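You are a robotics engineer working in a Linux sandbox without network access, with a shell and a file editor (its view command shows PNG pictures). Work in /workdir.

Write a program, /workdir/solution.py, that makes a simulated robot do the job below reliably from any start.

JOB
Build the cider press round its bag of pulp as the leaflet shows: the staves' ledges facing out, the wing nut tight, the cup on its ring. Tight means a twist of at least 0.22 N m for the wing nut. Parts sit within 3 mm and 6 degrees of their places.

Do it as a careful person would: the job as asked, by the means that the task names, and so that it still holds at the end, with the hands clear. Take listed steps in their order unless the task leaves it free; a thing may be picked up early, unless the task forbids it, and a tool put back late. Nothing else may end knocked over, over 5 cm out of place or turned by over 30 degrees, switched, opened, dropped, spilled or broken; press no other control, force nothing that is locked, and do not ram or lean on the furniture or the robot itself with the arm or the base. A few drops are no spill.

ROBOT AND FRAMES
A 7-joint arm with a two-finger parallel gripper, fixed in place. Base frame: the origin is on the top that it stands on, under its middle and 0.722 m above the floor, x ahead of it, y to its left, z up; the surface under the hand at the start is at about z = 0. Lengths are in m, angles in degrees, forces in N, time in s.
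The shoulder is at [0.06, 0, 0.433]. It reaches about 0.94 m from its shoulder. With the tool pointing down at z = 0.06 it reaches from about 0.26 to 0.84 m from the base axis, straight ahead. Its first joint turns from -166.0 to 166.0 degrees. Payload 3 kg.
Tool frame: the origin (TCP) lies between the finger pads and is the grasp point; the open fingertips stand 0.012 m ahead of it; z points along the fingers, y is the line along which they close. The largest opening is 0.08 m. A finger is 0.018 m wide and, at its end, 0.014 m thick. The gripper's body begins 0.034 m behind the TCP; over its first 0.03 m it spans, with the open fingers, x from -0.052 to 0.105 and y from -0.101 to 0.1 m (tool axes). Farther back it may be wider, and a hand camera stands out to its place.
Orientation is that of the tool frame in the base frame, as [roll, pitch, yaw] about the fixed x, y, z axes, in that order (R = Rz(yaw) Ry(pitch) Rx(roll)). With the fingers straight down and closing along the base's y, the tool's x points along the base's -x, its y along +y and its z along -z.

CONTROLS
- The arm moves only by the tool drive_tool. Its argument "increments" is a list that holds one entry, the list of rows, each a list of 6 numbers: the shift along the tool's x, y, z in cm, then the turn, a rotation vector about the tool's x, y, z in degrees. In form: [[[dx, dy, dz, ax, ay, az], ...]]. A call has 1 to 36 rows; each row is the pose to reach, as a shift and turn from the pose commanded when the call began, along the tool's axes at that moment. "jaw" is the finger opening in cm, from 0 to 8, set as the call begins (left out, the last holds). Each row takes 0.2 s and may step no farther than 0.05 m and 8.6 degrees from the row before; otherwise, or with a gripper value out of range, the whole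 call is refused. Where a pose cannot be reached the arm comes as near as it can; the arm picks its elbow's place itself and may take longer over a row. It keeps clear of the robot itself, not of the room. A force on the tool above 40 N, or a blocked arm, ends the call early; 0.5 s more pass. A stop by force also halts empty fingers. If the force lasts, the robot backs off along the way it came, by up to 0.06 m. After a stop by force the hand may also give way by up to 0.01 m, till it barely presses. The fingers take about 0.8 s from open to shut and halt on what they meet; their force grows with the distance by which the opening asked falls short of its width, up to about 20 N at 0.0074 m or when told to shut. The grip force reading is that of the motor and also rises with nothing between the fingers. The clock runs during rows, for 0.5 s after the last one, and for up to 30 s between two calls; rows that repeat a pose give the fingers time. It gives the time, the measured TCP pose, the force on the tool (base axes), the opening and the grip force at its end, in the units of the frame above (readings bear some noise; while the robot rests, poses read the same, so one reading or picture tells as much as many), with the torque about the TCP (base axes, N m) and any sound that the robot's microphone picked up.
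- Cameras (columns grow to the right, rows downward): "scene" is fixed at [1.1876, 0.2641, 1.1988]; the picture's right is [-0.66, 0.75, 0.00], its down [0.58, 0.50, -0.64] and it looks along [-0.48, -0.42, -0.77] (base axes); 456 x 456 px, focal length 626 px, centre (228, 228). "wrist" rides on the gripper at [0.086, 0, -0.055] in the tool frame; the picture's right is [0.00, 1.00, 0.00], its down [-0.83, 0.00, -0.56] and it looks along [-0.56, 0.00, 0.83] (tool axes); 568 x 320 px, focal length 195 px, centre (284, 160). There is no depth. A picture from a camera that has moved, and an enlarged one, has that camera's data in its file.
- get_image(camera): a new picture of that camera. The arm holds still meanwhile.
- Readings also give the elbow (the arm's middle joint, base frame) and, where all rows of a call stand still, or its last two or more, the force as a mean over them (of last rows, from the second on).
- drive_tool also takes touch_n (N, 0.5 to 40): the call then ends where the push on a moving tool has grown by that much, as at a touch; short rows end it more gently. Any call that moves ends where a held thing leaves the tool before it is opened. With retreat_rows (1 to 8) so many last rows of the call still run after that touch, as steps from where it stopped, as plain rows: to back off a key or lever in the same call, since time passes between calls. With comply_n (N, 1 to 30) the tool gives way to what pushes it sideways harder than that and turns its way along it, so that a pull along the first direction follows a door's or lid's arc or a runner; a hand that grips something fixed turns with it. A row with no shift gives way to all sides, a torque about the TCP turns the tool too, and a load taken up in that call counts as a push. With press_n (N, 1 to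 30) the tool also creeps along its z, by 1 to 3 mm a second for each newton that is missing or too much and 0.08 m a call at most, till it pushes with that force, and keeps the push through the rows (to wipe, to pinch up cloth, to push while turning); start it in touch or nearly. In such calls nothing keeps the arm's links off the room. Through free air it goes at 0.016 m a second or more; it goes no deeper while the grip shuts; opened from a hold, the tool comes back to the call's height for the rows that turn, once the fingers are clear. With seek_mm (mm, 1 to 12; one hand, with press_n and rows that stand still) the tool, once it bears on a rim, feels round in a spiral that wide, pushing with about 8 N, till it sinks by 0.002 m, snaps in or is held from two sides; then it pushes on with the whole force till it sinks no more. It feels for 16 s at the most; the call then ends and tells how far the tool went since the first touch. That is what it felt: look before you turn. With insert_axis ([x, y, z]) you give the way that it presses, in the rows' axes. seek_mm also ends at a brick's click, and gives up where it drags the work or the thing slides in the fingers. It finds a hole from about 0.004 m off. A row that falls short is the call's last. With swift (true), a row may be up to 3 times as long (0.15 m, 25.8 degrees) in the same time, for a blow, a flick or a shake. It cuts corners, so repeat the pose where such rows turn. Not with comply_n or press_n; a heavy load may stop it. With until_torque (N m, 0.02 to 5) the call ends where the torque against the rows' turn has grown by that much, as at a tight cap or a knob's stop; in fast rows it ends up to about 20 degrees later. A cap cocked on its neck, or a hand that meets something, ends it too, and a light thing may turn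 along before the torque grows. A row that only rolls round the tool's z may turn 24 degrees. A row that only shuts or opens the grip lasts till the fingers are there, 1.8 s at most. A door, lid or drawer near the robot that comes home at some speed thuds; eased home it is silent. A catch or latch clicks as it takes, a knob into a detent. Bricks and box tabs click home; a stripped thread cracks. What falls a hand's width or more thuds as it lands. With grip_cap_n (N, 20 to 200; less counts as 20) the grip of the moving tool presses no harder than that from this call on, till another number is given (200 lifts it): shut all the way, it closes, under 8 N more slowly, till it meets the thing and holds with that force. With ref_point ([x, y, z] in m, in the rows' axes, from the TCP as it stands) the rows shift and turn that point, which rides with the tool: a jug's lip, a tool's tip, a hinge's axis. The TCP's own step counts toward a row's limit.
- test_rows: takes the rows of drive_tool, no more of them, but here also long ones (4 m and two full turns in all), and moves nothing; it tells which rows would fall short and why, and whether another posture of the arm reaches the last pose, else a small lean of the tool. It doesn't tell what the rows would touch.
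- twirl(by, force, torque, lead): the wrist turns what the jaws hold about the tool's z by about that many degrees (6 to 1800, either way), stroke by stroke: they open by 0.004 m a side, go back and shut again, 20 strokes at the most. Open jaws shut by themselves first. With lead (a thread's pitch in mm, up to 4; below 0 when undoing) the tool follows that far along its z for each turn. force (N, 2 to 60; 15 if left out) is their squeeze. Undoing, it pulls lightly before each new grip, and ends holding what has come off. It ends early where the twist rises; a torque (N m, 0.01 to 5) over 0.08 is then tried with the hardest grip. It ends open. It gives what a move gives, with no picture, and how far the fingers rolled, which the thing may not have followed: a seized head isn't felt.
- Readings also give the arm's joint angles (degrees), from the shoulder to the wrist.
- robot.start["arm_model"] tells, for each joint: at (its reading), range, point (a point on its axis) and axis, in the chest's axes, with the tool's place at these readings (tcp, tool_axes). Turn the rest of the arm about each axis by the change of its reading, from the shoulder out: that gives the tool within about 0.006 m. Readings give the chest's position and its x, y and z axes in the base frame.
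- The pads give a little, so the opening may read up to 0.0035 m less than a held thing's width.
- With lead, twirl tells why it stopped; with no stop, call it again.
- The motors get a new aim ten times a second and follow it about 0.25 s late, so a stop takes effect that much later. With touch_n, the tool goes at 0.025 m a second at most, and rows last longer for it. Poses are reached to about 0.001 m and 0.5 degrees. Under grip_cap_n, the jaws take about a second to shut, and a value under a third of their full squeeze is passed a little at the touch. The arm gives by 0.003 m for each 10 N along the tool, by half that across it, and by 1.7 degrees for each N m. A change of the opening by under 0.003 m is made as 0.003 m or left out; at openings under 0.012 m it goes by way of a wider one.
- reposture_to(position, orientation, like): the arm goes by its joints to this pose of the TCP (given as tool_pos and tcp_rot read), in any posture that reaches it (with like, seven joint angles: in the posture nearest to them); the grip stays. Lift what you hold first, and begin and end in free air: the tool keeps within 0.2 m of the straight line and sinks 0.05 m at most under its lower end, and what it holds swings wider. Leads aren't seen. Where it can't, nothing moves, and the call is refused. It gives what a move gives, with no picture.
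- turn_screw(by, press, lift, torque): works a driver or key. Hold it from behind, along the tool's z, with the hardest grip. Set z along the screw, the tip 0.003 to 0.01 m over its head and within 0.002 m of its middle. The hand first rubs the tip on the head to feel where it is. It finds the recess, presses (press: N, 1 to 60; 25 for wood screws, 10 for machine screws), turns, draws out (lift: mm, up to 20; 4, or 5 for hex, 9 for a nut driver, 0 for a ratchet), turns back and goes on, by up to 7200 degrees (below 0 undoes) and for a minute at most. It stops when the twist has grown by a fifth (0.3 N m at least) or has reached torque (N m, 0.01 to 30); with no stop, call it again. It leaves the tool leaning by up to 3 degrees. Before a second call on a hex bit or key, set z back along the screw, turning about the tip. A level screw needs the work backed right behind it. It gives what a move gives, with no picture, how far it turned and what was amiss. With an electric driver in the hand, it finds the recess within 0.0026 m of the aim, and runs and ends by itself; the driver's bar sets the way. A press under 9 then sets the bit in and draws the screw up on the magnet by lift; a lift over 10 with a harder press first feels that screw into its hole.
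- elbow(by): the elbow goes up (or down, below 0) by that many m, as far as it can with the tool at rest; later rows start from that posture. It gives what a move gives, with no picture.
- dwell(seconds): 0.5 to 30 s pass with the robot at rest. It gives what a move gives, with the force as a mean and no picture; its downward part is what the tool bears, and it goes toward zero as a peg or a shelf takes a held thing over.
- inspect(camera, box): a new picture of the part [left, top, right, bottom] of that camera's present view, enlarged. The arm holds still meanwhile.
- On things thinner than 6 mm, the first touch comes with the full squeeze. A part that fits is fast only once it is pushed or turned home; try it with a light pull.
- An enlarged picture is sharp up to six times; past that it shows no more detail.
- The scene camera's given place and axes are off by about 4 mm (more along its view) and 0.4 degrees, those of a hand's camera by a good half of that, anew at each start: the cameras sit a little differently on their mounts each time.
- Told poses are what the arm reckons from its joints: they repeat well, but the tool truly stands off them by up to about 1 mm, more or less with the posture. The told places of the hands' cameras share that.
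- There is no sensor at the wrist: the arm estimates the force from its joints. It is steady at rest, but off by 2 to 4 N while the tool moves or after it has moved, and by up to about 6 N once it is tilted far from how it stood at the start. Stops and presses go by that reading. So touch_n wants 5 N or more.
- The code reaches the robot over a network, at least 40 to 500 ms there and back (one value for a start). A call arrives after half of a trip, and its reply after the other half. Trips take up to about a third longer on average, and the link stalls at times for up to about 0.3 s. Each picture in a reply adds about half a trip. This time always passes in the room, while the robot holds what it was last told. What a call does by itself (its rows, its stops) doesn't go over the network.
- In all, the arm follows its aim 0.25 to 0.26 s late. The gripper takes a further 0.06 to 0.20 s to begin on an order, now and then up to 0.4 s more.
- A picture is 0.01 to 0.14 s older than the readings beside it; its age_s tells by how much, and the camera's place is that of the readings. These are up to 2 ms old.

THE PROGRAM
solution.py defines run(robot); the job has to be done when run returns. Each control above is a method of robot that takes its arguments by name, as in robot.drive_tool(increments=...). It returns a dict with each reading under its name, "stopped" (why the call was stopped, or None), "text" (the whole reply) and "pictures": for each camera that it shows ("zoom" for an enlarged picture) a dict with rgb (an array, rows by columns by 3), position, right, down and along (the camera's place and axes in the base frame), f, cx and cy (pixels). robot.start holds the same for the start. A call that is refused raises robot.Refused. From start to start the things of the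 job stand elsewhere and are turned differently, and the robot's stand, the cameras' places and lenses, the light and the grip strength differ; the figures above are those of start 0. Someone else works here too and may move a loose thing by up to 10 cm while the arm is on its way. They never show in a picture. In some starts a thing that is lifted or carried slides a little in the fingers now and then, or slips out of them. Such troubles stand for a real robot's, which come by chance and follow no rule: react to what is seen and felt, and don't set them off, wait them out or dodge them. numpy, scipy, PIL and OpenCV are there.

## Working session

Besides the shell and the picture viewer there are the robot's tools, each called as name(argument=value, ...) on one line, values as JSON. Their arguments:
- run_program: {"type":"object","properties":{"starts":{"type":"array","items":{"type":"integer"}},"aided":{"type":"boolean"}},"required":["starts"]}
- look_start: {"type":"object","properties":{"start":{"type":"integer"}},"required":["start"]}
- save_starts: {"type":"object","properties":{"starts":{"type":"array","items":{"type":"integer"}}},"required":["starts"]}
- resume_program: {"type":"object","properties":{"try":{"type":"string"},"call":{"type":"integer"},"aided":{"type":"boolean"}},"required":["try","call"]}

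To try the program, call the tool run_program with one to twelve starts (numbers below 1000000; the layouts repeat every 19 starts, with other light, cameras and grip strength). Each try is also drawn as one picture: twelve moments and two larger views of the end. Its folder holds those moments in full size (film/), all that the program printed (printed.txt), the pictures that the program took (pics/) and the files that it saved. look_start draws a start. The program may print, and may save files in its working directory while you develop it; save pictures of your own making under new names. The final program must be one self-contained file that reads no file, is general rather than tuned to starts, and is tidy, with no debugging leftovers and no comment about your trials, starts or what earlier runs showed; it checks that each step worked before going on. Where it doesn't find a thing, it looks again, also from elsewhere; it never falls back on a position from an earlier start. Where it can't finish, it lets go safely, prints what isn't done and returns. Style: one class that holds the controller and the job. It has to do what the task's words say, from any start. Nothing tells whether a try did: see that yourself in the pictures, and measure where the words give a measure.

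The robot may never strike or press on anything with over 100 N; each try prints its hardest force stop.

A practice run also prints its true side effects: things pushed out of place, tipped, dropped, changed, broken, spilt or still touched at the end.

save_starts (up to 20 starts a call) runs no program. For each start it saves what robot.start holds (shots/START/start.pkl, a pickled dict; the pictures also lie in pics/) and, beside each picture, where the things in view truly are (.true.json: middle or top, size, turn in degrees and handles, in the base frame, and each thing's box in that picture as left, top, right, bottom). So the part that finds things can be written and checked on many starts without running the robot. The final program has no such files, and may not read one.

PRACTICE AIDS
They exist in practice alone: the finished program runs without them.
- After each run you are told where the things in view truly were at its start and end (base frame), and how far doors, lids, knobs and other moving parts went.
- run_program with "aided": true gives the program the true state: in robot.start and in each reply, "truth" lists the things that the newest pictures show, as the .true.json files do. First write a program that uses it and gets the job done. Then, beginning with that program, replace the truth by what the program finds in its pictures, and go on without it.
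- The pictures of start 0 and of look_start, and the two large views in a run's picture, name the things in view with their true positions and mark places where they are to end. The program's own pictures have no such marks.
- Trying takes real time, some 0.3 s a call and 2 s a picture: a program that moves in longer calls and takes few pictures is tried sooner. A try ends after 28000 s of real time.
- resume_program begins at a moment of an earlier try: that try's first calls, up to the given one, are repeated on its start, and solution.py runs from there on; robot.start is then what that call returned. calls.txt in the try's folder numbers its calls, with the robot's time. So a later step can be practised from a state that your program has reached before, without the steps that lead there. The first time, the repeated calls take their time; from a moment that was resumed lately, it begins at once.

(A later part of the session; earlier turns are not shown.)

```bash
cd /workdir; cat dev/p8_job.py
```

```text
    # ------------------------------------------------------------ finding and measuring

    def calibrate(self, things, spreads, views, reaches):
        """Fits the things together with the place of the camera on its mount."""
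        for reach in reaches:
            error = settle_poses(things, spreads, views, self.others(*things), reach * MM, leeway(3, 3, 0.3, 0.3), JITTER)
            self.mount = self.mount @ twisted(np.eye(4), error)
            for view in views:
                view.pose = view.told @ self.mount

    def find_mat(self, views):
        guess = guess_mat(views)
        mats = [make_thing("mat", guess @ turn(Z, yaw)) for yaw in (0, 180)]
        for mat in mats:
            search_pose(mat, views, self.things, leeway(8, 0, 0, 1), self.random)
            for reach in (0.012, 0.007):
                settle_poses([mat], [leeway(6, 0, 0, 1)], views, self.things, reach, view_spread=leeway(2, 2, 0.2, 0.2))
        self.mat = max(mats, key=lambda mat: edge_support(mat, views, self.things)[0])
        self.things.append(self.mat)
        self.calibrate([self.mat], [leeway(4, 0, 0, 0.5)], views, (8, 5, 3))
        log("mat", self.mat.pose[:3, 3], bearing(self.mat.pose[:3, 0]), edge_support(self.mat, views, self.others(self.mat)), twist_between(np.eye(4), self.mount))

    def views_round(self, points, bearings, margin=0.01, distance=0.38):
        """Pictures of the points from several sides."""
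        centre, views = points.mean(0), []
        for side in bearings:
            eyes = [centre + distance * unit(heading(side + aside) * slope + Z)
                    for slope in (0.6, 0.4) for aside in (0, -25, 25)]
            if self.face(centre, eyes, [0, -0.3, -0.3, -0.3, -0.6, -0.6]):
                views.append(self.snap(points, margin))
        return views

    def table_cells(self):
        return lattice(self.mat.pose @ shift(0, 0.12), 0.66, 0.38, CELL)

    def missing(self):
        counts = {name: count - sum(t.name == name for t in self.things) for name, (count, _) in PARTS.items()}
        return {name: count for name, count in counts.items() if count}

    def take_stock(self):
        """Finds the mat, the stand and the parts, and calibrates the hand's camera on them."""
        self.move(shift(z=max(0, 0.38 - self.tool[2, 3])) @ self.aim)
        views = self.survey()
        self.find_mat(views)
        for attempt in range(3):
            if self.missing():
                views = self.survey(0.04) if attempt else views
                self.things += find_parts(self.missing(), views, self.table_cells(), self.things, self.mat, self.random)
        self.stand = next((t for t in self.things if t.name == "stand"), None)
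        if not self.stand:
            raise Impasse("the stand was not found")
        near = self.views_round(carry(self.stand.pose, TRAY[:-1]), (0, 90, 180, 270))
        self.calibrate([self.mat, self.stand], [leeway(2, 0, 0, 0.2), leeway(3, 2, 1, 1)], views + near, (5, 3, 2, 1.5))
        self.footing, self.stand.lost = self.stand.pose, edge_support(self.stand, near, self.others(self.stand))[0] < LIKELY
        log("stand", show(self.stand.pose), edge_support(self.stand, near, self.others(self.stand)), twist_between(np.eye(4), self.mount))
        for thing in self.loose():
            grounded(refit(thing, views, self.things, leeway(1.5, 1, 1, 2), self.random), self.mat)
        for thing in self.loose():
            self.tell_ends(thing)
        self.things += [make_thing(name, NOWHERE) for name, count in self.missing().items() for _ in range(count)]

    def tell_ends(self, thing):
        """Looks at a lying stave from its sides, to tell its tongue from its foot."""
        if thing.name == "stave" and thing.pose[2, 2] < 0.97:
            along = bearing(thing.pose[:3, 2])
            views = self.views_round(corners_of(thing), (along + 90, along - 90), distance=0.27)
            if views:
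                self.confirm(thing, views, 1.0)

    def loose(self):
        return [t for t in self.others() if t.name in PARTS and t is not self.stand and not t.seat]

    def confirm(self, thing, views=None, bias=1.3, within=0.012):
        """Measures a loose part, by default from where the hand is, and notes if it is not there."""
        views = views or [self.snap(corners_of(thing), 0.02)]
        fit = examine(thing, views, self.others(thing), self.mat, self.random, bias)
        log("  confirm", thing.name, show(fit.pose), "moved", gap(thing.pose, fit.pose), "support", fit.support, fit.evidence)
        log_view("confirm", views[-1], [fit], self.others(thing))
        last, evidence = edge_support(fit, views[-1:], self.others(thing))
        moved = np.linalg.norm(middle_of(fit) - middle_of(thing))
        thing.lost = fit.support < LIKELY or last < 0.25 and evidence > 20 or moved > within
        thing.pose = thing.pose if thing.lost else fit.pose

    def look_round(self, views, skipped):
        """Checks that the loose parts near the camera, in wide pictures, are where they were."""
        for thing in self.loose():
            near = [v for v in views if gap(v.pose, thing.pose)[0] < 1.3 * MM * v.f and in_frame(v, corners_of(thing)).all()]
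            if near and thing is not skipped and not thing.lost:
                fit = refit(make_thing(thing.name, thing.pose), near, self.others(thing), leeway(1.5, 0.3, 0.3, 2), self.random)
                log("    round", thing.name, thing.pose[:3, 3], gap(thing.pose, fit.pose), fit.support, fit.evidence)
                thing.lost = fit.evidence > 20 and fit.support < 0.15
                thing.pose = grounded(fit, self.mat).pose if fit.evidence > 20 and fit.support > SURE else thing.pose

    def put(self, thing, at):
        """Notes where a thing is; what sits on the stand goes with it."""
        for rider in self.things:
            if rider.seat and thing is self.stand:
                rider.pose = at @ inverse(thing.pose) @ rider.pose
        thing.pose = at

    def occupant(self, seat):
        return next((t for t in self.things if t.seat is seat), None)

    def note_seat(self, part):
        """Notes in which seat, if in any, the part now sits as it should."""
        part.seat = None
        for seat in LEAFLET:
            if seat.name == part.name and not part.lost and not self.occupant(seat):
                part.seat = seat if np.less(misfit(self.stand.pose, seat, part.pose), (0.0025, 5)).all() else part.seat

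    def sightings(self, name, last):
        """Ever wider looks for a lost thing: pictures, cells, the height up to which it may lie, and likely poses."""
        for span, first in () if last is None else ((130, 45), (200, 0)):
            centre, guesses = pose(carry(last, SHAPES[name].centre) * (X + Y)), [last]
            points = carry(centre, lathe((span, 20), sides=8) * MM)
            if gap(centre, self.stand.pose)[0] < 0.2:
                points = np.r_[points, carry(self.stand.pose, TRAY)]
                guesses = [last, *[self.stand.pose @ seat.pose for seat in LEAFLET if seat.name == name and not self.occupant(seat)]]
            views = self.views_round(points, range(first, 360, 90), SHAPES[name].radius / 2, 0.42)
            yield views, lattice(centre, *[1.4 * span * MM] * 2, CELL), 0.245, guesses
        for _ in range(2):
            yield self.survey(0.04), self.table_cells(), 0.1, []

    def find_again(self, thing):
        """Looks for a lost thing round where it was, and then over the whole table; doubtful finds get a close look."""
        thing.seat = None
        for views, cells, height, guesses in self.sightings(thing.name, thing.last if thing.pose is NOWHERE else thing.pose):
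            self.look_round(views, thing)
            known = [t for t in self.others(thing) if not t.lost and not (t.seat and thing is self.stand)]
            fits = find_lost(thing.name, guesses, views, cells, height, known, self.mat, self.random)
            log("  search", thing.name, len(views), [(show(t.pose), t.support) for t in fits])
            log_views("search", views, fits, known)
            for fit in list(fits):
                if not best_apart(fits, 1, CERTAIN):
                    views = self.views_round(corners_of(fit), range(20, 360, 90), 0.025, 0.3)
                    cells = lattice(pose(middle_of(fit) * (X + Y)), *[fit.shape.radius + 0.04] * 2, CELL)
                    fits = [t for t in fits if t is not fit]
                    fits += find_lost(fit.name, [fit.pose], views, cells, middle_of(fit)[2] + 0.07, known, self.mat, self.random)
                    log("  close look", thing.name, len(views), [(show(t.pose), t.support) for t in fits])
                    log_views("close", views, best_apart(fits, 1, 0), known)
            for fit in best_apart(fits, 1, SURE - 0.07):
                self.put(thing, fit.pose)
                thing.lost, self.footing = False, thing.pose if thing is self.stand else self.footing
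                self.tell_ends(thing)
                self.note_seat(thing)
                return
        raise Impasse(f"a {thing.name} is not to be found")

    def measure_stand(self, across=1.0):
        """Fits the stand, with all that is on it, to a picture from the arm's present posture.

        One picture tells little of its tilt and height: they are kept from when it was seen from all sides.
        """
        view = self.snap(carry(self.stand.pose, TRAY) if self.tool[2, 3] > 0.15 else corners_of(self.stand))
        tray = shift(z=0.07)
        slid = twist_between(self.footing @ tray, self.stand.pose @ tray) * (1, 1, 0, 0, 0, 1)
        for spread in (leeway(across, 0.5, 0.05, across / 3), leeway(4, 0.7, 0.2, 1.5)):
            fit = refit(make_thing("stand", twisted(self.footing @ tray, slid) @ inverse(tray)), [view],
                        [t for t in self.things if t is not self.stand], spread, self.random)
            log("  stand moved", 1000 * twist_between(self.stand.pose, fit.pose), "support", fit.support, fit.evidence)
            log_view("stand", view, [fit], self.others(self.stand))
            if fit.evidence < 25:
                return
            if fit.support > 0.3:
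                self.put(self.stand, fit.pose)
                return
        self.stand.lost = True
        raise Mishap("the stand was not where it had been")

    def measure_held(self):
        """Measures how the part lies in the fingers; it must not have slid since this was last known.

        One picture tells depth poorly, so the hold that the part was taken in stands till it is clearly beaten.
        """
        part, before = self.held, self.hold
        part.pose = self.tool @ before
        view, fits = self.snap(corners_of(part)), []
        for slide, swivel in ((0.25, 0.3), (1.5, 2.5), (4, 6), (9, 13), (9, 13)):
            at = view.tool @ (before if fits else self.known_hold)
            spread = leeway_in_hand(view.tool, at[:3, 3], slide, swivel)
            fits.append(refit(make_thing(part.name, at), [view], self.others(), spread, self.random))
            if len(fits) > 1 and max(t.support for t in fits) > SURE:
                break
        fit = max(fits, key=lambda t: t.support + 0.11 * (t is fits[0]) + 0.05 * (t is fits[1]))
        log("  held", part.name, "change", 1000 * twist_between(inverse(self.hold), inverse(fit.pose) @ view.tool), "support", [t.support for t in fits], fit.evidence, self.width)
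        log_view("held", view, [fit], self.others())
        part.pose, self.hold = fit.pose, inverse(view.tool) @ fit.pose
        self.known_hold = self.known_hold if fit is fits[0] else self.hold
        if np.greater(gap(inverse(before), inverse(self.hold)), (0.003, 4)).any():
            raise Mishap(f"the {part.name} slid in the fingers")

    # ------------------------------------------------------------ taking and putting

    def feel(self, target, stride=0.001, force=6):
        """Moves gently toward the target till something is touched; how far short of it the tool stopped."""
        self.move(target, stride=stride, touch_n=force)
        log("  feel", self.stopped, "short", 1000 * (self.tool[:3, 3] - target[:3, 3]), "force", self.force)
        return gap(self.tool, target)[0]

    def approach(self, thing, tool, opening, joints):
        """Brings the hand close to a pose at a loose part; that pose, as the part is then seen to lie."""
        planned = thing.pose
        self.jaws(opening)
        self.travel(joints)
        self.look_round([self.snap()], thing)
        views = []
        for back, within in ((0.04, 0.012), (0.02, 0.004)):
            views.append(self.snap(corners_of(thing), 0.02))
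            self.confirm(thing, views, within=within)
            if any(t.lost for t in self.things) or gap(planned, thing.pose)[1] > 20:
                raise Mishap("a part was not where it had been")
            target = thing.pose @ inverse(planned) @ tool
            if self.hand_room(target, opening, self.clutter(thing), 70) < 0.5 * MM:
                raise Mishap(f"the hand has too little room at a {thing.name}")
            self.above = target @ shift(z=-gap(self.above, target)[0])
            self.move(*[self.above] * (back > 0.03), target @ shift(z=-back), stride=0.015)
        return target

    def take(self, move):
        """Grips a part and lifts it."""
        thing, planned = move.thing, move.thing.pose
        tool = self.approach(thing, planned @ move.grip.pose, move.pick.opening, move.pick.joints[0])
        thing.lost = True
        if self.feel(tool, 0.002, 8) > 0.003:
            raise Mishap(f"the fingers met something on their way to a {thing.name}")
        self.jaws(0)
        log("  gripped", self.width, move.grip.width, self.reply["grip_force"], self.force)
        if abs(self.width - move.grip.width + MM) > min(0.0035, 0.5 * move.grip.width):
            self.jaws(move.pick.opening)
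            raise Mishap(f"the fingers did not close on a {thing.name} as they should")
        self.held, self.grip, self.hold = thing, move.grip, inverse(self.tool) @ thing.pose
        self.hold = self.known_hold = shift(y=-carry(self.hold, move.grip.contact)[1]) @ self.hold
        lift = [thing.pose @ inverse(planned) @ at @ inverse(self.hold) for at in move.pick.way[-2::-1]]
        thing.lost, self.above = False, lift[-1]
        self.move(*lift, stride=0.015)
        self.measure_held()

    def shove(self, move):
        """Drags a part over the ground with the fingertips pressed on its top, or tips it over from the side."""
        thing = move.thing
        start = self.approach(thing, move.tools[0], move.opening, move.joints[0])
        thing.lost = True
        if self.feel(shift(z=-0.005 * move.presses) @ start, 0.002) > 0.012 or bool(self.stopped) != move.presses:
            raise Mishap(f"the fingers did not come down at a {thing.name} as they should")
        tools = [self.aim @ inverse(move.tools[0]) @ tool for tool in move.tools]
        self.move(*tools[1:], stride=0.004, swing=3, **({"press_n": 10} if move.presses else {"touch_n": 10}))
        log("  dragged", self.stopped, self.force)
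        self.above = self.aim @ shift(z=-0.08)
        if move.presses:
            thing.pose = self.aim @ inverse(tools[0]) @ thing.pose
        self.move(shift(z=0.006) @ self.aim, self.above, stride=0.015)
        if move.presses:
            self.confirm(thing)

    def release(self, drop):
        """Lets go of the part and draws the hand back."""
        part, self.held = self.held, None
        part.pose, self.above = self.tool @ self.hold, self.aim @ shift(z=-drop.back)
        self.jaws(drop.opening)
        self.move(self.aim @ shift(z=-0.03), stride=0.006)
        self.move(self.above)

    def set_down(self, drop):
        """Stands the held part on a free spot."""
        part, way = self.held, drop.way
        self.move(*[at @ inverse(self.hold) for at in [*way[:-1], shift(z=0.02) @ way[-1]][:len(way)]], stride=0.015)
        self.feel(shift(z=0.004) @ way[-1] @ inverse(self.hold), 0.004, 8)
        self.feel(shift(z=-0.004) @ way[-1] @ inverse(self.hold), force=5)
        self.release(drop)
        self.confirm(part)

    def over(self, place):
        """The tool's pose that has the held part at a pose in the stand's frame."""
        return self.stand.pose @ place @ inverse(self.hold)

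    def line_up(self, place):
        """Brings the held part to a pose in the stand's frame, by what the camera sees of both."""
        for attempt in range(5):
            self.move(pose(RUN_UP) @ self.over(place), stride=0.012)
            self.move(self.over(place), stride=0.003, rest=1)
            self.measure_held()
            self.measure_stand()
            error = twist_between(self.stand.pose @ place, self.held.pose)
            log("  line up", 1000 * error[:3], np.degrees(error[3:]))
            if np.linalg.norm(error[:2]) < (0.5 + 0.1 * attempt) * MM and np.linalg.norm(error[3:]) < np.radians(1):
                return

    def insert(self, way):
        """Takes the held part down the way, given in the stand's frame, till it is felt to be home.

        Where it bears on a rim it is lifted and tried a little aside, mostly along the camera's line of sight.
        """
        for ahead, aside in PECKS:
            sight = bearing((inverse(self.stand.pose) @ self.aim)[:3, :3] @ (self.hold[:3, 3] - CAMERA[:3, 3]))
            self.line_up(pose((ahead * heading(sight) + aside * heading(sight + 90)) * MM) @ way[0])
            for place in way[1:-1]:
                self.feel(self.over(place), 0.003, 8)
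            home = self.over(way[-1])
            below = pose((self.aim - home)[:3, 3] * (X + Y) * (len(way) < 3) - 0.004 * Z) @ home
            self.feel(below, force=8)
            if 0.003 < (self.tool - home)[2, 3] < 0.55 * (way[-2] - way[-1])[2, 3]:
                self.feel(below, force=10)
            log("  seated?", 1000 * (self.tool[:3, 3] - home[:3, 3]), ahead, aside)
            if gap(self.tool, home)[0] < 0.003 + 0.001 * np.hypot(ahead, aside) / 2 or self.tool[2, 3] < home[2, 3]:
                return
            self.move(*map(self.over, way[-2::-1]), stride=0.005)
        raise Mishap(f"the {self.held.name} would not go home")

    def rolls(self, degrees, lead=0.0):
        """Poses that roll the tool about its own axis, and advance it by the lead for each turn."""
        return [self.aim @ shift(z=lead * a / 360) @ turn(Z, a) for a in np.linspace(0, degrees, 4)[1:]]

    def start_nut(self, way):
        """Sets the nut on the spindle with the wrist wound back, and turns it into the thread."""
        self.move(*self.rolls(STROKE[0] - 90 - self.joints[6]), swing=8)
        self.above, yaw = self.aim, bearing((inverse(self.stand.pose) @ self.aim @ self.hold)[:3, 0])
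        self.insert([pose(place[:3, 3]) @ turn(Z, yaw) for place in way])
        self.wind()

    def wind(self):
        """Turns the gripped nut on to the end of the wrist's stroke; whether it is felt to be tight.

        The twist reads roughly, so it has to pass TIGHT at rest twice, with a small turn between.
        """
        probes = felt = 0
        while felt < 2 and self.joints[6] < STROKE[1] + (12 if probes else -5):
            if probes:
                self.move(*self.rolls(3, PITCH))
            else:
                self.move(*self.rolls(min(45, STROKE[1] - self.joints[6]), PITCH), swing=3.1, until_torque=TIGHT)
            log("    turned", bool(self.stopped), self.force, self.torque, self.joints[6], self.width)
            felt = felt + 1 if self.torque[2] > TIGHT else 0
            probes = 3 if self.stopped or felt else max(probes - 1, 0)
        return felt == 2

    def hover(self, tool, clutter):
        """Takes the hand to the axis of that pose, unless it is there, at any roll."""
        if np.linalg.norm((inverse(tool) @ self.aim)[:2, 3]) > 0.01 or angle(tool[:3, 2], self.aim[:3, 2]) > 5:
            rows = [self.reach(clutter, tool @ shift(z=-0.06) @ turn(Z, a), tool @ turn(Z, a)) for a in range(0, 360, 30)]
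            rows = [row for row in rows if row is not None]
            if not rows:
                raise Impasse("the wing nut is out of reach")
            self.travel(min(rows, key=lambda row: self.strain(row).max())[0])

    def tighten(self, nut):
        """Turns the nut down by its hub, half a turn at a time, till it bears on the disc and is tight."""
        grip = next(grip for grip in grips_for(nut.name) if grip.final)
        self.hover(nut.pose @ grip.pose, self.clutter(nut))
        for _ in range(24):
            self.move(*self.rolls(STROKE[0] - self.joints[6]), swing=8)
            self.above = self.aim
            self.check_seat(nut, [make_thing(nut.name, nut.pose @ turn(Z, lag)) for lag in (0, 15, 30, 45)], 6)
            tool = min((nut.pose @ turn(Z, a) @ grip.pose for a in (0, 180)), key=lambda t: gap(t, self.aim)[1])
            self.jaws(0.04)
            self.move(tool @ shift(z=-0.03), tool @ shift(z=-0.008), stride=0.008)
            if self.feel(tool, 0.003, 8) > 0.003:
                raise Mishap("the fingers met something on their way to the wing nut")
            self.jaws(0)
            self.tight = abs(self.width - grip.width) < 0.004 and self.wind()
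            nut.pose = self.aim @ inverse(tool) @ nut.pose
            self.jaws(0.04)
            self.move(self.aim @ shift(z=-0.03), stride=0.008)
            if self.tight:
                return
        raise Impasse("the wing nut does not come tight")

    def check_seat(self, part, guesses, yaw=2):
        """Measures the part where it was put; it has to sit as it should."""
        self.measure_stand()
        view = self.snap(corners_of(part))
        fits = [refit(t, [view], self.others(part), leeway(1.5, 1, 0.7, yaw), self.random) for t in guesses]
        fit = max(fits, key=lambda t: t.support * (1.5 if t is fits[0] else 1))
        log_view("seat", view, [fit], self.others(part))
        part.pose, part.lost = fit.pose, fit.support < 0.3 and fit.evidence > 10
        self.note_seat(part)
        log("  in seat", show(inverse(self.stand.pose) @ fit.pose), part.seat and misfit(self.stand.pose, part.seat, fit.pose), [t.support for t in fits], fit.evidence)
        if not part.seat:
            part.lost = True
            raise Mishap(f"a {part.name} does not sit as it should")

    def deliver(self, goal, seat):
        """Puts the held part in its seat or, if that is not the goal or can't be done now, on a free spot."""
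        part = self.held
        drop = self.plan_drop(goal, seat)
        log("  drop", "seat" if drop.goal.seat else "stage", "caution", self.caution, "room", drop.room, drop.joints[1].round())
        self.travel(drop.joints[-1])
        self.measure_held()
        if not drop.goal.seat:
            self.set_down(drop)
            return
        way = [inverse(self.stand.pose) @ at for at in drop.way]
        self.measure_stand(1.5)
        self.move(self.over(way[0]))
        self.start_nut(way[1:]) if seat.name == "wing nut" else self.insert(way[1:])
        self.release(drop)
        self.check_seat(part, [*likenesses(make_thing(part.name, part.pose)), make_thing(part.name, self.stand.pose @ way[-1])])

    # ------------------------------------------------------------ the job

    def draw_back(self):
        """Takes the hand back into free air."""
        if self.held:
            self.jaws(0)
        if self.above is not None and gap(self.aim, self.above)[0] > 0.002:
            self.move(self.above, stride=0.01, touch_n=15)

    def recover(self):
        """Draws the hand back and finds again whatever was lost from sight or from the fingers."""
        self.draw_back()
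        for thing in self.others() * 2:
            if thing.lost:
                self.find_again(thing)

    def candidates(self, name, last):
        """The loose parts of that name: the one last moved, then those farthest from the robot."""
        return sorted((t for t in self.loose() if t.name == name),
                      key=lambda t: (not (last and t is last.thing), -np.linalg.norm(t.pose[:2, 3])))

    def fill(self, seat):
        """Brings a part to that seat, in as many moves and attempts as it takes."""
        move, self.shunned, setbacks = None, [], 0
        for _ in range(24):
            try:
                self.recover()
                if not self.held and not self.occupant(seat):
                    move, setbacks = self.plan(self.candidates(seat.name, move), seat, move), 0
                    log_move(self, move, seat)
                    self.take(move) if move.goal else self.shove(move)
                if self.held:
                    self.deliver(move.goal if setbacks < 4 else None, seat)
                if self.occupant(seat) and seat.name == "wing nut" and not self.tight:
                    self.tighten(self.occupant(seat))
                if self.occupant(seat):
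                    return
            except Mishap as mishap:
                print(f"Setback: {mishap}.")
                setbacks += 1
                if move and move.goal and not self.held and not move.thing.lost:
                    self.shunned.append(move.thing.pose @ move.grip.pose)
            except Impasse:
                if not self.shunned:
                    raise
                self.shunned = []
        raise Impasse(f"no {seat.name} could be brought to its place")

    def inspect_press(self):
        """Measures the stand and all parts on it from four sides, and notes those that do not sit as they should."""
        views = self.views_round(carry(self.stand.pose, np.r_[TRAY, [(0.145, 0, 0.02)]]), range(0, 360, 90), distance=0.3)
        stand = refit(make_thing("stand", self.stand.pose), views, self.others(self.stand), leeway(1.5, 1, 0.2, 0.5), self.random)
        self.put(self.stand, stand.pose)
        for part in [t for t in self.things if t.seat]:
            fit = refit(make_thing(part.name, part.pose), views, self.others(part), leeway(1.5, 1, 0.7, 2), self.random)
            log("  final", part.name, show(inverse(self.stand.pose) @ fit.pose), misfit(self.stand.pose, part.seat, fit.pose), fit.support, fit.evidence)
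            if fit.evidence > 40 and (fit.support < 0.15 or np.greater(misfit(self.stand.pose, part.seat, fit.pose), (0.003, 6)).any()):
                part.pose, part.seat, part.lost = fit.pose, None, True
        log_views("final", views, [t for t in self.things if t.seat], self.things)

    def build(self):
        self.take_stock()
        for seat in LEAFLET:
            self.fill(seat)
            log_state(self)
            log_truth(self, "block") if seat.name in ("block", "disc", "wing nut") else None
        self.inspect_press()
        self.fill(LEAFLET[-1])

    def let_go(self):
        """Sets down what is still in the fingers, on a free spot or else right under them, and draws back."""
        for attempt in range(4):
            try:
                self.draw_back()
                if self.held and attempt < 2:
                    self.deliver(None, next(seat for seat in LEAFLET if seat.name == self.held.name))
                elif self.held:
                    self.feel(shift(z=-self.aim[2, 3]) @ self.aim, 0.005)
                    self.release(Record(back=0.08, opening=self.width + 0.012))
                return
            except (Mishap, Impasse, self.robot.Refused) as reason:
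                print(f"Setback: {reason}.")

    def work(self):
        """Does the job, ends with the hand empty and clear, and tells what is not done."""
        try:
            self.build()
        except (Mishap, Impasse, self.robot.Refused) as reason:
            print(f"Stopped: {reason}.")
        self.let_go()
        missing = [f"{seat.name} not in its place" for seat in LEAFLET if not self.occupant(seat)]
        missing += ["wing nut not tight"] * (not self.tight)
        print("Not done: " + ", ".join(missing) + "." if missing else "The press is built and its wing nut is tight.")
        log_state(self)
        log_truth(self)


def run(robot):
    CiderPress(robot).work()
```

```bash
cd /workdir; cat dev/p7_plan.py
```

```text
    # ------------------------------------------------------------ choosing grips

    def station(self, name, ways, grip, clutter, seated):
        """How the hand can serve a part at the end of one of its ways: come or go open, go or come loaded."""
        tool = ways[0][-1] @ grip.pose
        if tool[2, 2] > -0.45 or not clears_part(name, grip):
            return None
        least, options = self.caution * (1.3 if seated else 2.5) * MM, []
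        for play in (0.002, 0.004) if seated else (0.0035, 0.006, 0.01):
            opening = min(grip.width + 2 * play, 0.08)
            room = self.hand_room(tool, opening, clutter, 70)
            if room < least:
                break
            options.append((0.006 / room + (0.002 if seated else 0.006) / play, opening, room))
        if not options or not len(self.postures(tool)):
            return None
        cost, opening, room = min(options)
        cost += 2 * (1 + tool[2, 2]) + 2 * (seated and name == "stave" and grip.pose[0, 0] < 0)
        for rank, way in enumerate(ways):
            parts = [twisted(a, twist_between(a, b) * share) for a, b in zip(way, way[1:]) for share in (0, 0.4, 0.7, 0.9)]
            if any(self.hand_room(at @ grip.pose, grip.width, clutter) < least for at in parts):
                continue
            if name != "cup" and seated or self.lifts_clear(name, parts, way[-1], clutter):
                for back in (0.1, 0.06):
                    joints = self.reach(clutter, tool @ shift(z=-back), tool, *[at @ grip.pose for at in way[-2::-1]])
                    if joints is not None:
                        cost += self.strain(joints).max() + 0.3 * rank + 5 * (0.1 - back)
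                        return Record(way=way, opening=opening, room=room, back=back, joints=joints, cost=cost)
        return None

    def reach(self, clutter, *tools):
        """The easiest postures that take the tool through those poses, from the first in free air."""
        shunned = any(np.less(gap(tool, other), (0.02, 12)).all() for tool in tools for other in self.shunned)
        if not shunned and self.air(tools[0][None], clutter)[0] > 0.01 * self.caution - 0.014:
            joints = self.postures(*tools)
            for row in joints[:len(joints) * 3 // 4 + 1:len(joints) // 16 + 1]:
                if self.arm_room(row, clutter).min() > 0.01 * self.caution:
                    return row
        return None

    def lifts_clear(self, name, poses, rest, clutter):
        least = min(clearance(SHAPES[name], rest, clutter) - MM, 0.004)
        return all(clearance(SHAPES[name], at, clutter) >= least for at in poses)

    def ways_to(self, at, grip):
        """Ways by which a loose part can come down to that pose, or be lifted from it."""
        back = -(at @ grip.pose)[:3, 2] * (X + Y)
        raised = [[shift(z=height) @ at, at] for height in (0.13, 0.07)]
        return raised + [[pose(0.1 * back + 0.09 * Z) @ at, pose(0.05 * back + 0.012 * Z) @ at, shift(z=0.008) @ at, at]]

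    def served(self, name, site, grip, clutter):
        key = (site.pose @ grip.pose + 1).round(4).tobytes()
        if key not in site.stations:
            site.stations[key] = self.station(name, site.ways or self.ways_to(site.pose, grip), grip, clutter, bool(site.seat))
        return site.stations[key]

    def best_move(self, name, start, goals, clutter):
        """The best grip and ways to take a part from its start to one of the goals."""
        best, tried = None, 0
        for grip in grips_for(name):
            if best and (tried > 30 or grip.cost + 2 > best.cost):
                break
            if goals[0].seat and not grip.final:
                continue
            pick = self.served(name, start, grip, clutter)
            for goal in goals if pick else ():
                if best and grip.cost + pick.cost + 0.9 > best.cost:
                    break
                drop = self.served(name, goal, grip, clutter)
                if drop and (not best or grip.cost + pick.cost + drop.cost < best.cost):
                    best = Record(grip=grip, pick=pick, drop=drop, goal=goal, cost=grip.cost + pick.cost + drop.cost)
            tried += bool(pick and best)
        return best

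    def chain(self, name, start, levels, clutter):
        """The first of the moves that take a part through one site of each level, with the cost of the worst."""
        stages = levels[0]
        while stages:
            move = self.best_move(name, start, stages, clutter)
            if not move or len(levels) == 1:
                return move
            after = self.chain(name, move.goal, levels[1:], clutter)
            if after and after.pick.cost < 5:
                move.cost = max(move.cost, after.cost)
                return move
            stages = [stage for stage in stages if stage.stations is not move.goal.stations]
        return None

    def free_spot(self, thing, clutter):
        """A level, handy place with room all round, to set a part down and grip it anew."""
        spots = lattice(self.mat.pose @ shift(0, 0.07), 0.45, 0.3, 0.02).reshape(-1, 3)
        border = 0.1 if thing.name == "hoop" else 0.06
        spots = spots[ground(self.mat, spots, border) == ground(self.mat, spots, -border)]
        spots[:, 2] = ground(self.mat, spots)
        room = np.minimum(cKDTree(clutter.marks[:2].T).query(spots[:, :2])[0], 0.15)
        reach = np.linalg.norm((spots - SHOULDER)[:, :2], axis=1)
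        return spots[np.argmax(room - 3 * (reach - 0.52) ** 2 + self.random.normal(0, 0.004, len(spots)))]

    def stages(self, thing, seat, spot, attitude):
        """Sites for the part at that spot, at all turns."""
        rest, stations = resting(thing.shape, attitude), {}
        if thing.name in ROUND and abs(attitude[2, 2]) > 0.7:
            return [site(pose(spot) @ rest @ twin, stations=stations) for twin in seat.twins]
        return [site(pose(spot) @ turn(Z, yaw) @ rest) for yaw in range(0, 360, 30)]

    def seats(self, seat):
        """Sites for a part in its seat, each way round that it fits."""
        stand, stations = self.stand.pose, {}
        return [site(stand @ seat.pose @ twin, [[stand @ at @ twin for at in way] for way in seat.ways], seat, stations)
                for twin in seat.twins]

    def plan_drop(self, goal, seat):
        """How to put the part down as it lies in the fingers: at the goal if that can be done, else on a free spot."""
        part, clutter = self.held, self.clutter()
        grip = Record(pose=inverse(self.hold), width=self.grip.width, clear=True)
        choices = [self.seats(seat) if goal.seat else [site(goal.pose)]] if goal else []
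        for attitude in (UPRIGHT, squared(part.pose)) * 3:
            choices.append(self.stages(part, seat, self.free_spot(part, clutter), attitude))
        for sites, self.caution in product(choices, (1.0, 0.6, 0.3)):
            drops = [Record(**vars(drop), goal=place) for place in sites
                     for drop in [self.station(part.name, place.ways or self.ways_to(place.pose, grip), grip, clutter,
                                               bool(place.seat))] if drop]
            for drop in sorted(drops, key=lambda d: d.cost + np.abs(d.joints[-1] - self.joints).max() / 300)[:2]:
                if self.route(self.joints, drop.joints[-1], clutter):
                    return drop
        raise Impasse(f"there is nowhere to put the {part.name} down")

    def plan(self, things, seat, last=None):
        """The next move toward filling the seat, and the part that it is for.

        A part goes straight to the seat if it can, else by way of free spots, else it is first tipped up or dragged clear.
        What the last move was meant to make possible is tried first.
        """
        name, rounds = seat.name, [(things, caution, (0, 1, 1, 2)) for caution in (1.0, 0.6, 0.3)]
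        if last and last.goal and not last.goal.seat:
            rounds = [([last.thing], caution, (0, 1, 1)[:2 * last.depth - 1]) for caution in (1.0, 0.6)] + rounds
        for parts, self.caution, depths in rounds:
            seats, clutter = self.seats(seat), self.clutter(*parts)
            easiest = min((grip.cost + drop.cost for grip in grips_for(name) if grip.final for goal in seats[:4]
                           for drop in [self.served(name, goal, grip, clutter)] if drop), default=None)
            if easiest is None:
                continue
            starts = [(thing, site(thing.pose), self.clutter(thing)) for thing in parts]
            options = []
            for depth, (thing, start, clutter) in product(depths, starts):
                spot, attitudes = self.free_spot(thing, clutter), [squared(thing.pose), UPRIGHT][2 - depth:]
                levels = [self.stages(thing, seat, spot, attitude) for attitude in attitudes]
                move = self.chain(name, start, [*levels, seats], clutter)
                if move:
                    move.thing, move.depth, move.cost = thing, depth, move.cost + 2.5 * depth
                    options.append(move)
                    if move.cost < easiest + 5 + 2.5 * depth:
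                        break
            if options:
                return min(options, key=lambda option: option.cost)
            for thing, _, clutter in starts if parts is things else ():
                move = self.plan_push(thing, thing.pose, clutter) or self.plan_drag(thing, clutter)
                if move:
                    return move
        raise Impasse(f"there is no way to bring a {name} to its place")

    def plan_push(self, thing, at, clutter):
        """A push with the shut fingers, high on a part that lies overturned at that pose, to tip it toward upright."""
        if thing.name == "stave" or at[2, 2] > 0.35:
            return None
        points, itself = carry(at, thing.shape.skin), make_clutter([make_thing(thing.name, at)])
        points = points[points[:, 2] > points[:, 2].max() - 0.007]
        toward = bearing(-at[:3, 2] - 0.2 * at[:3, int(thing.name == "wing nut")])
        for aside, tilt, roll in product((0, -20, 20), (0, -15, 15, -30, 30), (0, 180)):
            frame = turn(Z, toward + aside)
            top = carry(inverse(frame), points)
            start = frame @ shift(top[:, 0].min() - 0.02, top[:, 1].mean(), top[:, 2].min()) @ turn(Y, tilt) @ turn(X, 180)
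            tools = [pose(0.012 * k * frame[:3, 0]) @ start @ turn(Z, roll) @ shift(z=-0.012) for k in range(7)]
            rooms = [self.hand_room(tools[0], 0, itself, 70), *[self.hand_room(tool, 0, clutter, 70) for tool in tools]]
            joints = self.reach(clutter, tools[0] @ shift(z=-0.08), tools[0], tools[-1]) if min(rooms) > 0.003 * self.caution else None
            if joints is not None:
                return Record(thing=thing, goal=None, presses=False, tools=tools, opening=0, joints=joints)
        return None

    def cramp(self, name, at, clutter):
        """A rough measure of how much stands in the way of the plainest grips on a part at that pose."""
        grips = [grip for grip in grips_for(name) if at[2, :3] @ grip.pose[:3, 2] < -0.85]
        counts = [np.sum(gaps_to(hand_shape(round(grip.width / MM) + 8, 70), at @ grip.pose, clutter.marks) < 0.008)
                  for grip in grips[::len(grips) // 14 + 1]]
        return np.sqrt(min(counts, default=0)) + 40 * max(0.28 - np.linalg.norm((at[:3, 3] - SHOULDER)[:2]), 0)

    def slides(self, name, at, clutter):
        """The free ways for a part over the ground, as lists of motions, each with whether it turns."""
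        middle, corners = carry(at, SHAPES[name].centre), SHAPES[name].corners
        level = ground(self.mat, middle)
        for toward, speed, twist in product(range(0, 360, 30), (0.015, 0.005), (0,) if name in ROUND else (0, -12, 12)):
            motions = []
            for k in range(9 if twist or speed > 0.01 else 0):
                motion = pose(middle + k * speed * heading(toward)) @ turn(Z, k * twist) @ pose(-middle)
                if (ground(self.mat, carry(motion, middle), -0.01) < level * (k > 0)
                        or ground(self.mat, carry(motion @ at, corners)).max() > ground(self.mat, carry(at, corners)).max()
                        or not self.lifts_clear(name, [motion @ at], at, clutter)):
                    break
                motions.append(motion)
            yield motions, bool(twist)

    def drags(self, name, at, clutter):
        """The drags that the arm can make, each with the best hold for it."""
        holds = []
        for tool, opening, firm in presses(name, at, int(1000 / self.caution ** 2), self.random):
            room = self.hand_room(tool, opening, clutter, 70)
            joints = self.reach(clutter, tool @ shift(z=-0.08), tool) if room > 0.004 * self.caution and len(holds) < 150 else None
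            if joints is not None:
                holds.append((0.01 / room + self.strain(joints).max() + 3 * (1 + tool[2, 2]) - firm, tool, opening, firm))
        holds.sort(key=lambda hold: hold[0])
        for motions, turns in self.slides(name, at, clutter):
            done = 1
            for _, tool, opening, _ in [hold for hold in holds if hold[3] or not turns][:25]:
                tools = list(takewhile(lambda t: self.hand_room(t, opening, clutter, 70) > 0.004 * self.caution,
                                       (motion @ tool for motion in motions)))
                joints = None
                while len(tools) > done and joints is None:
                    joints = self.reach(clutter, tool @ shift(z=-0.08), tool, tools[len(tools) // 2], tools[-1])
                    tools = tools[:-2] if joints is None else tools
                for k in range(done, len(tools)):
                    yield Record(goal=None, presses=True, tools=tools[:k + 1], opening=opening, end=motions[k] @ at, joints=joints)
                done = max(done, len(tools))
                if done >= len(motions):
                    break

    def plan_drag(self, thing, clutter):
        """The first of the drags that bring a cramped part to where it can be gripped."""
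        name, untried = thing.name, [(0, thing.pose, None)]
        for _ in range(5):
            if not untried:
                break
            _, at, first = untried.pop(0)
            options = [(self.cramp(name, drag.end, clutter) + 0.2 * len(drag.tools)
                        + on_brink(make_thing(name, drag.end), self.mat), drag.end, first or drag)
                       for drag in self.drags(name, at, clutter)]
            for _, end, drag in sorted(options, key=lambda option: option[0])[:25]:
                picks = (self.served(name, site(end), grip, clutter) for grip in grips_for(name)[::3])
                if any(pick and pick.cost < 4 / self.caution for pick in picks) or self.plan_push(thing, end, clutter):
                    drag.thing = thing
                    return drag
            untried = sorted([option for option in untried + options if np.greater(gap(option[1], at), (0.025, 20)).any()],
                             key=lambda option: option[0])
        return None
```

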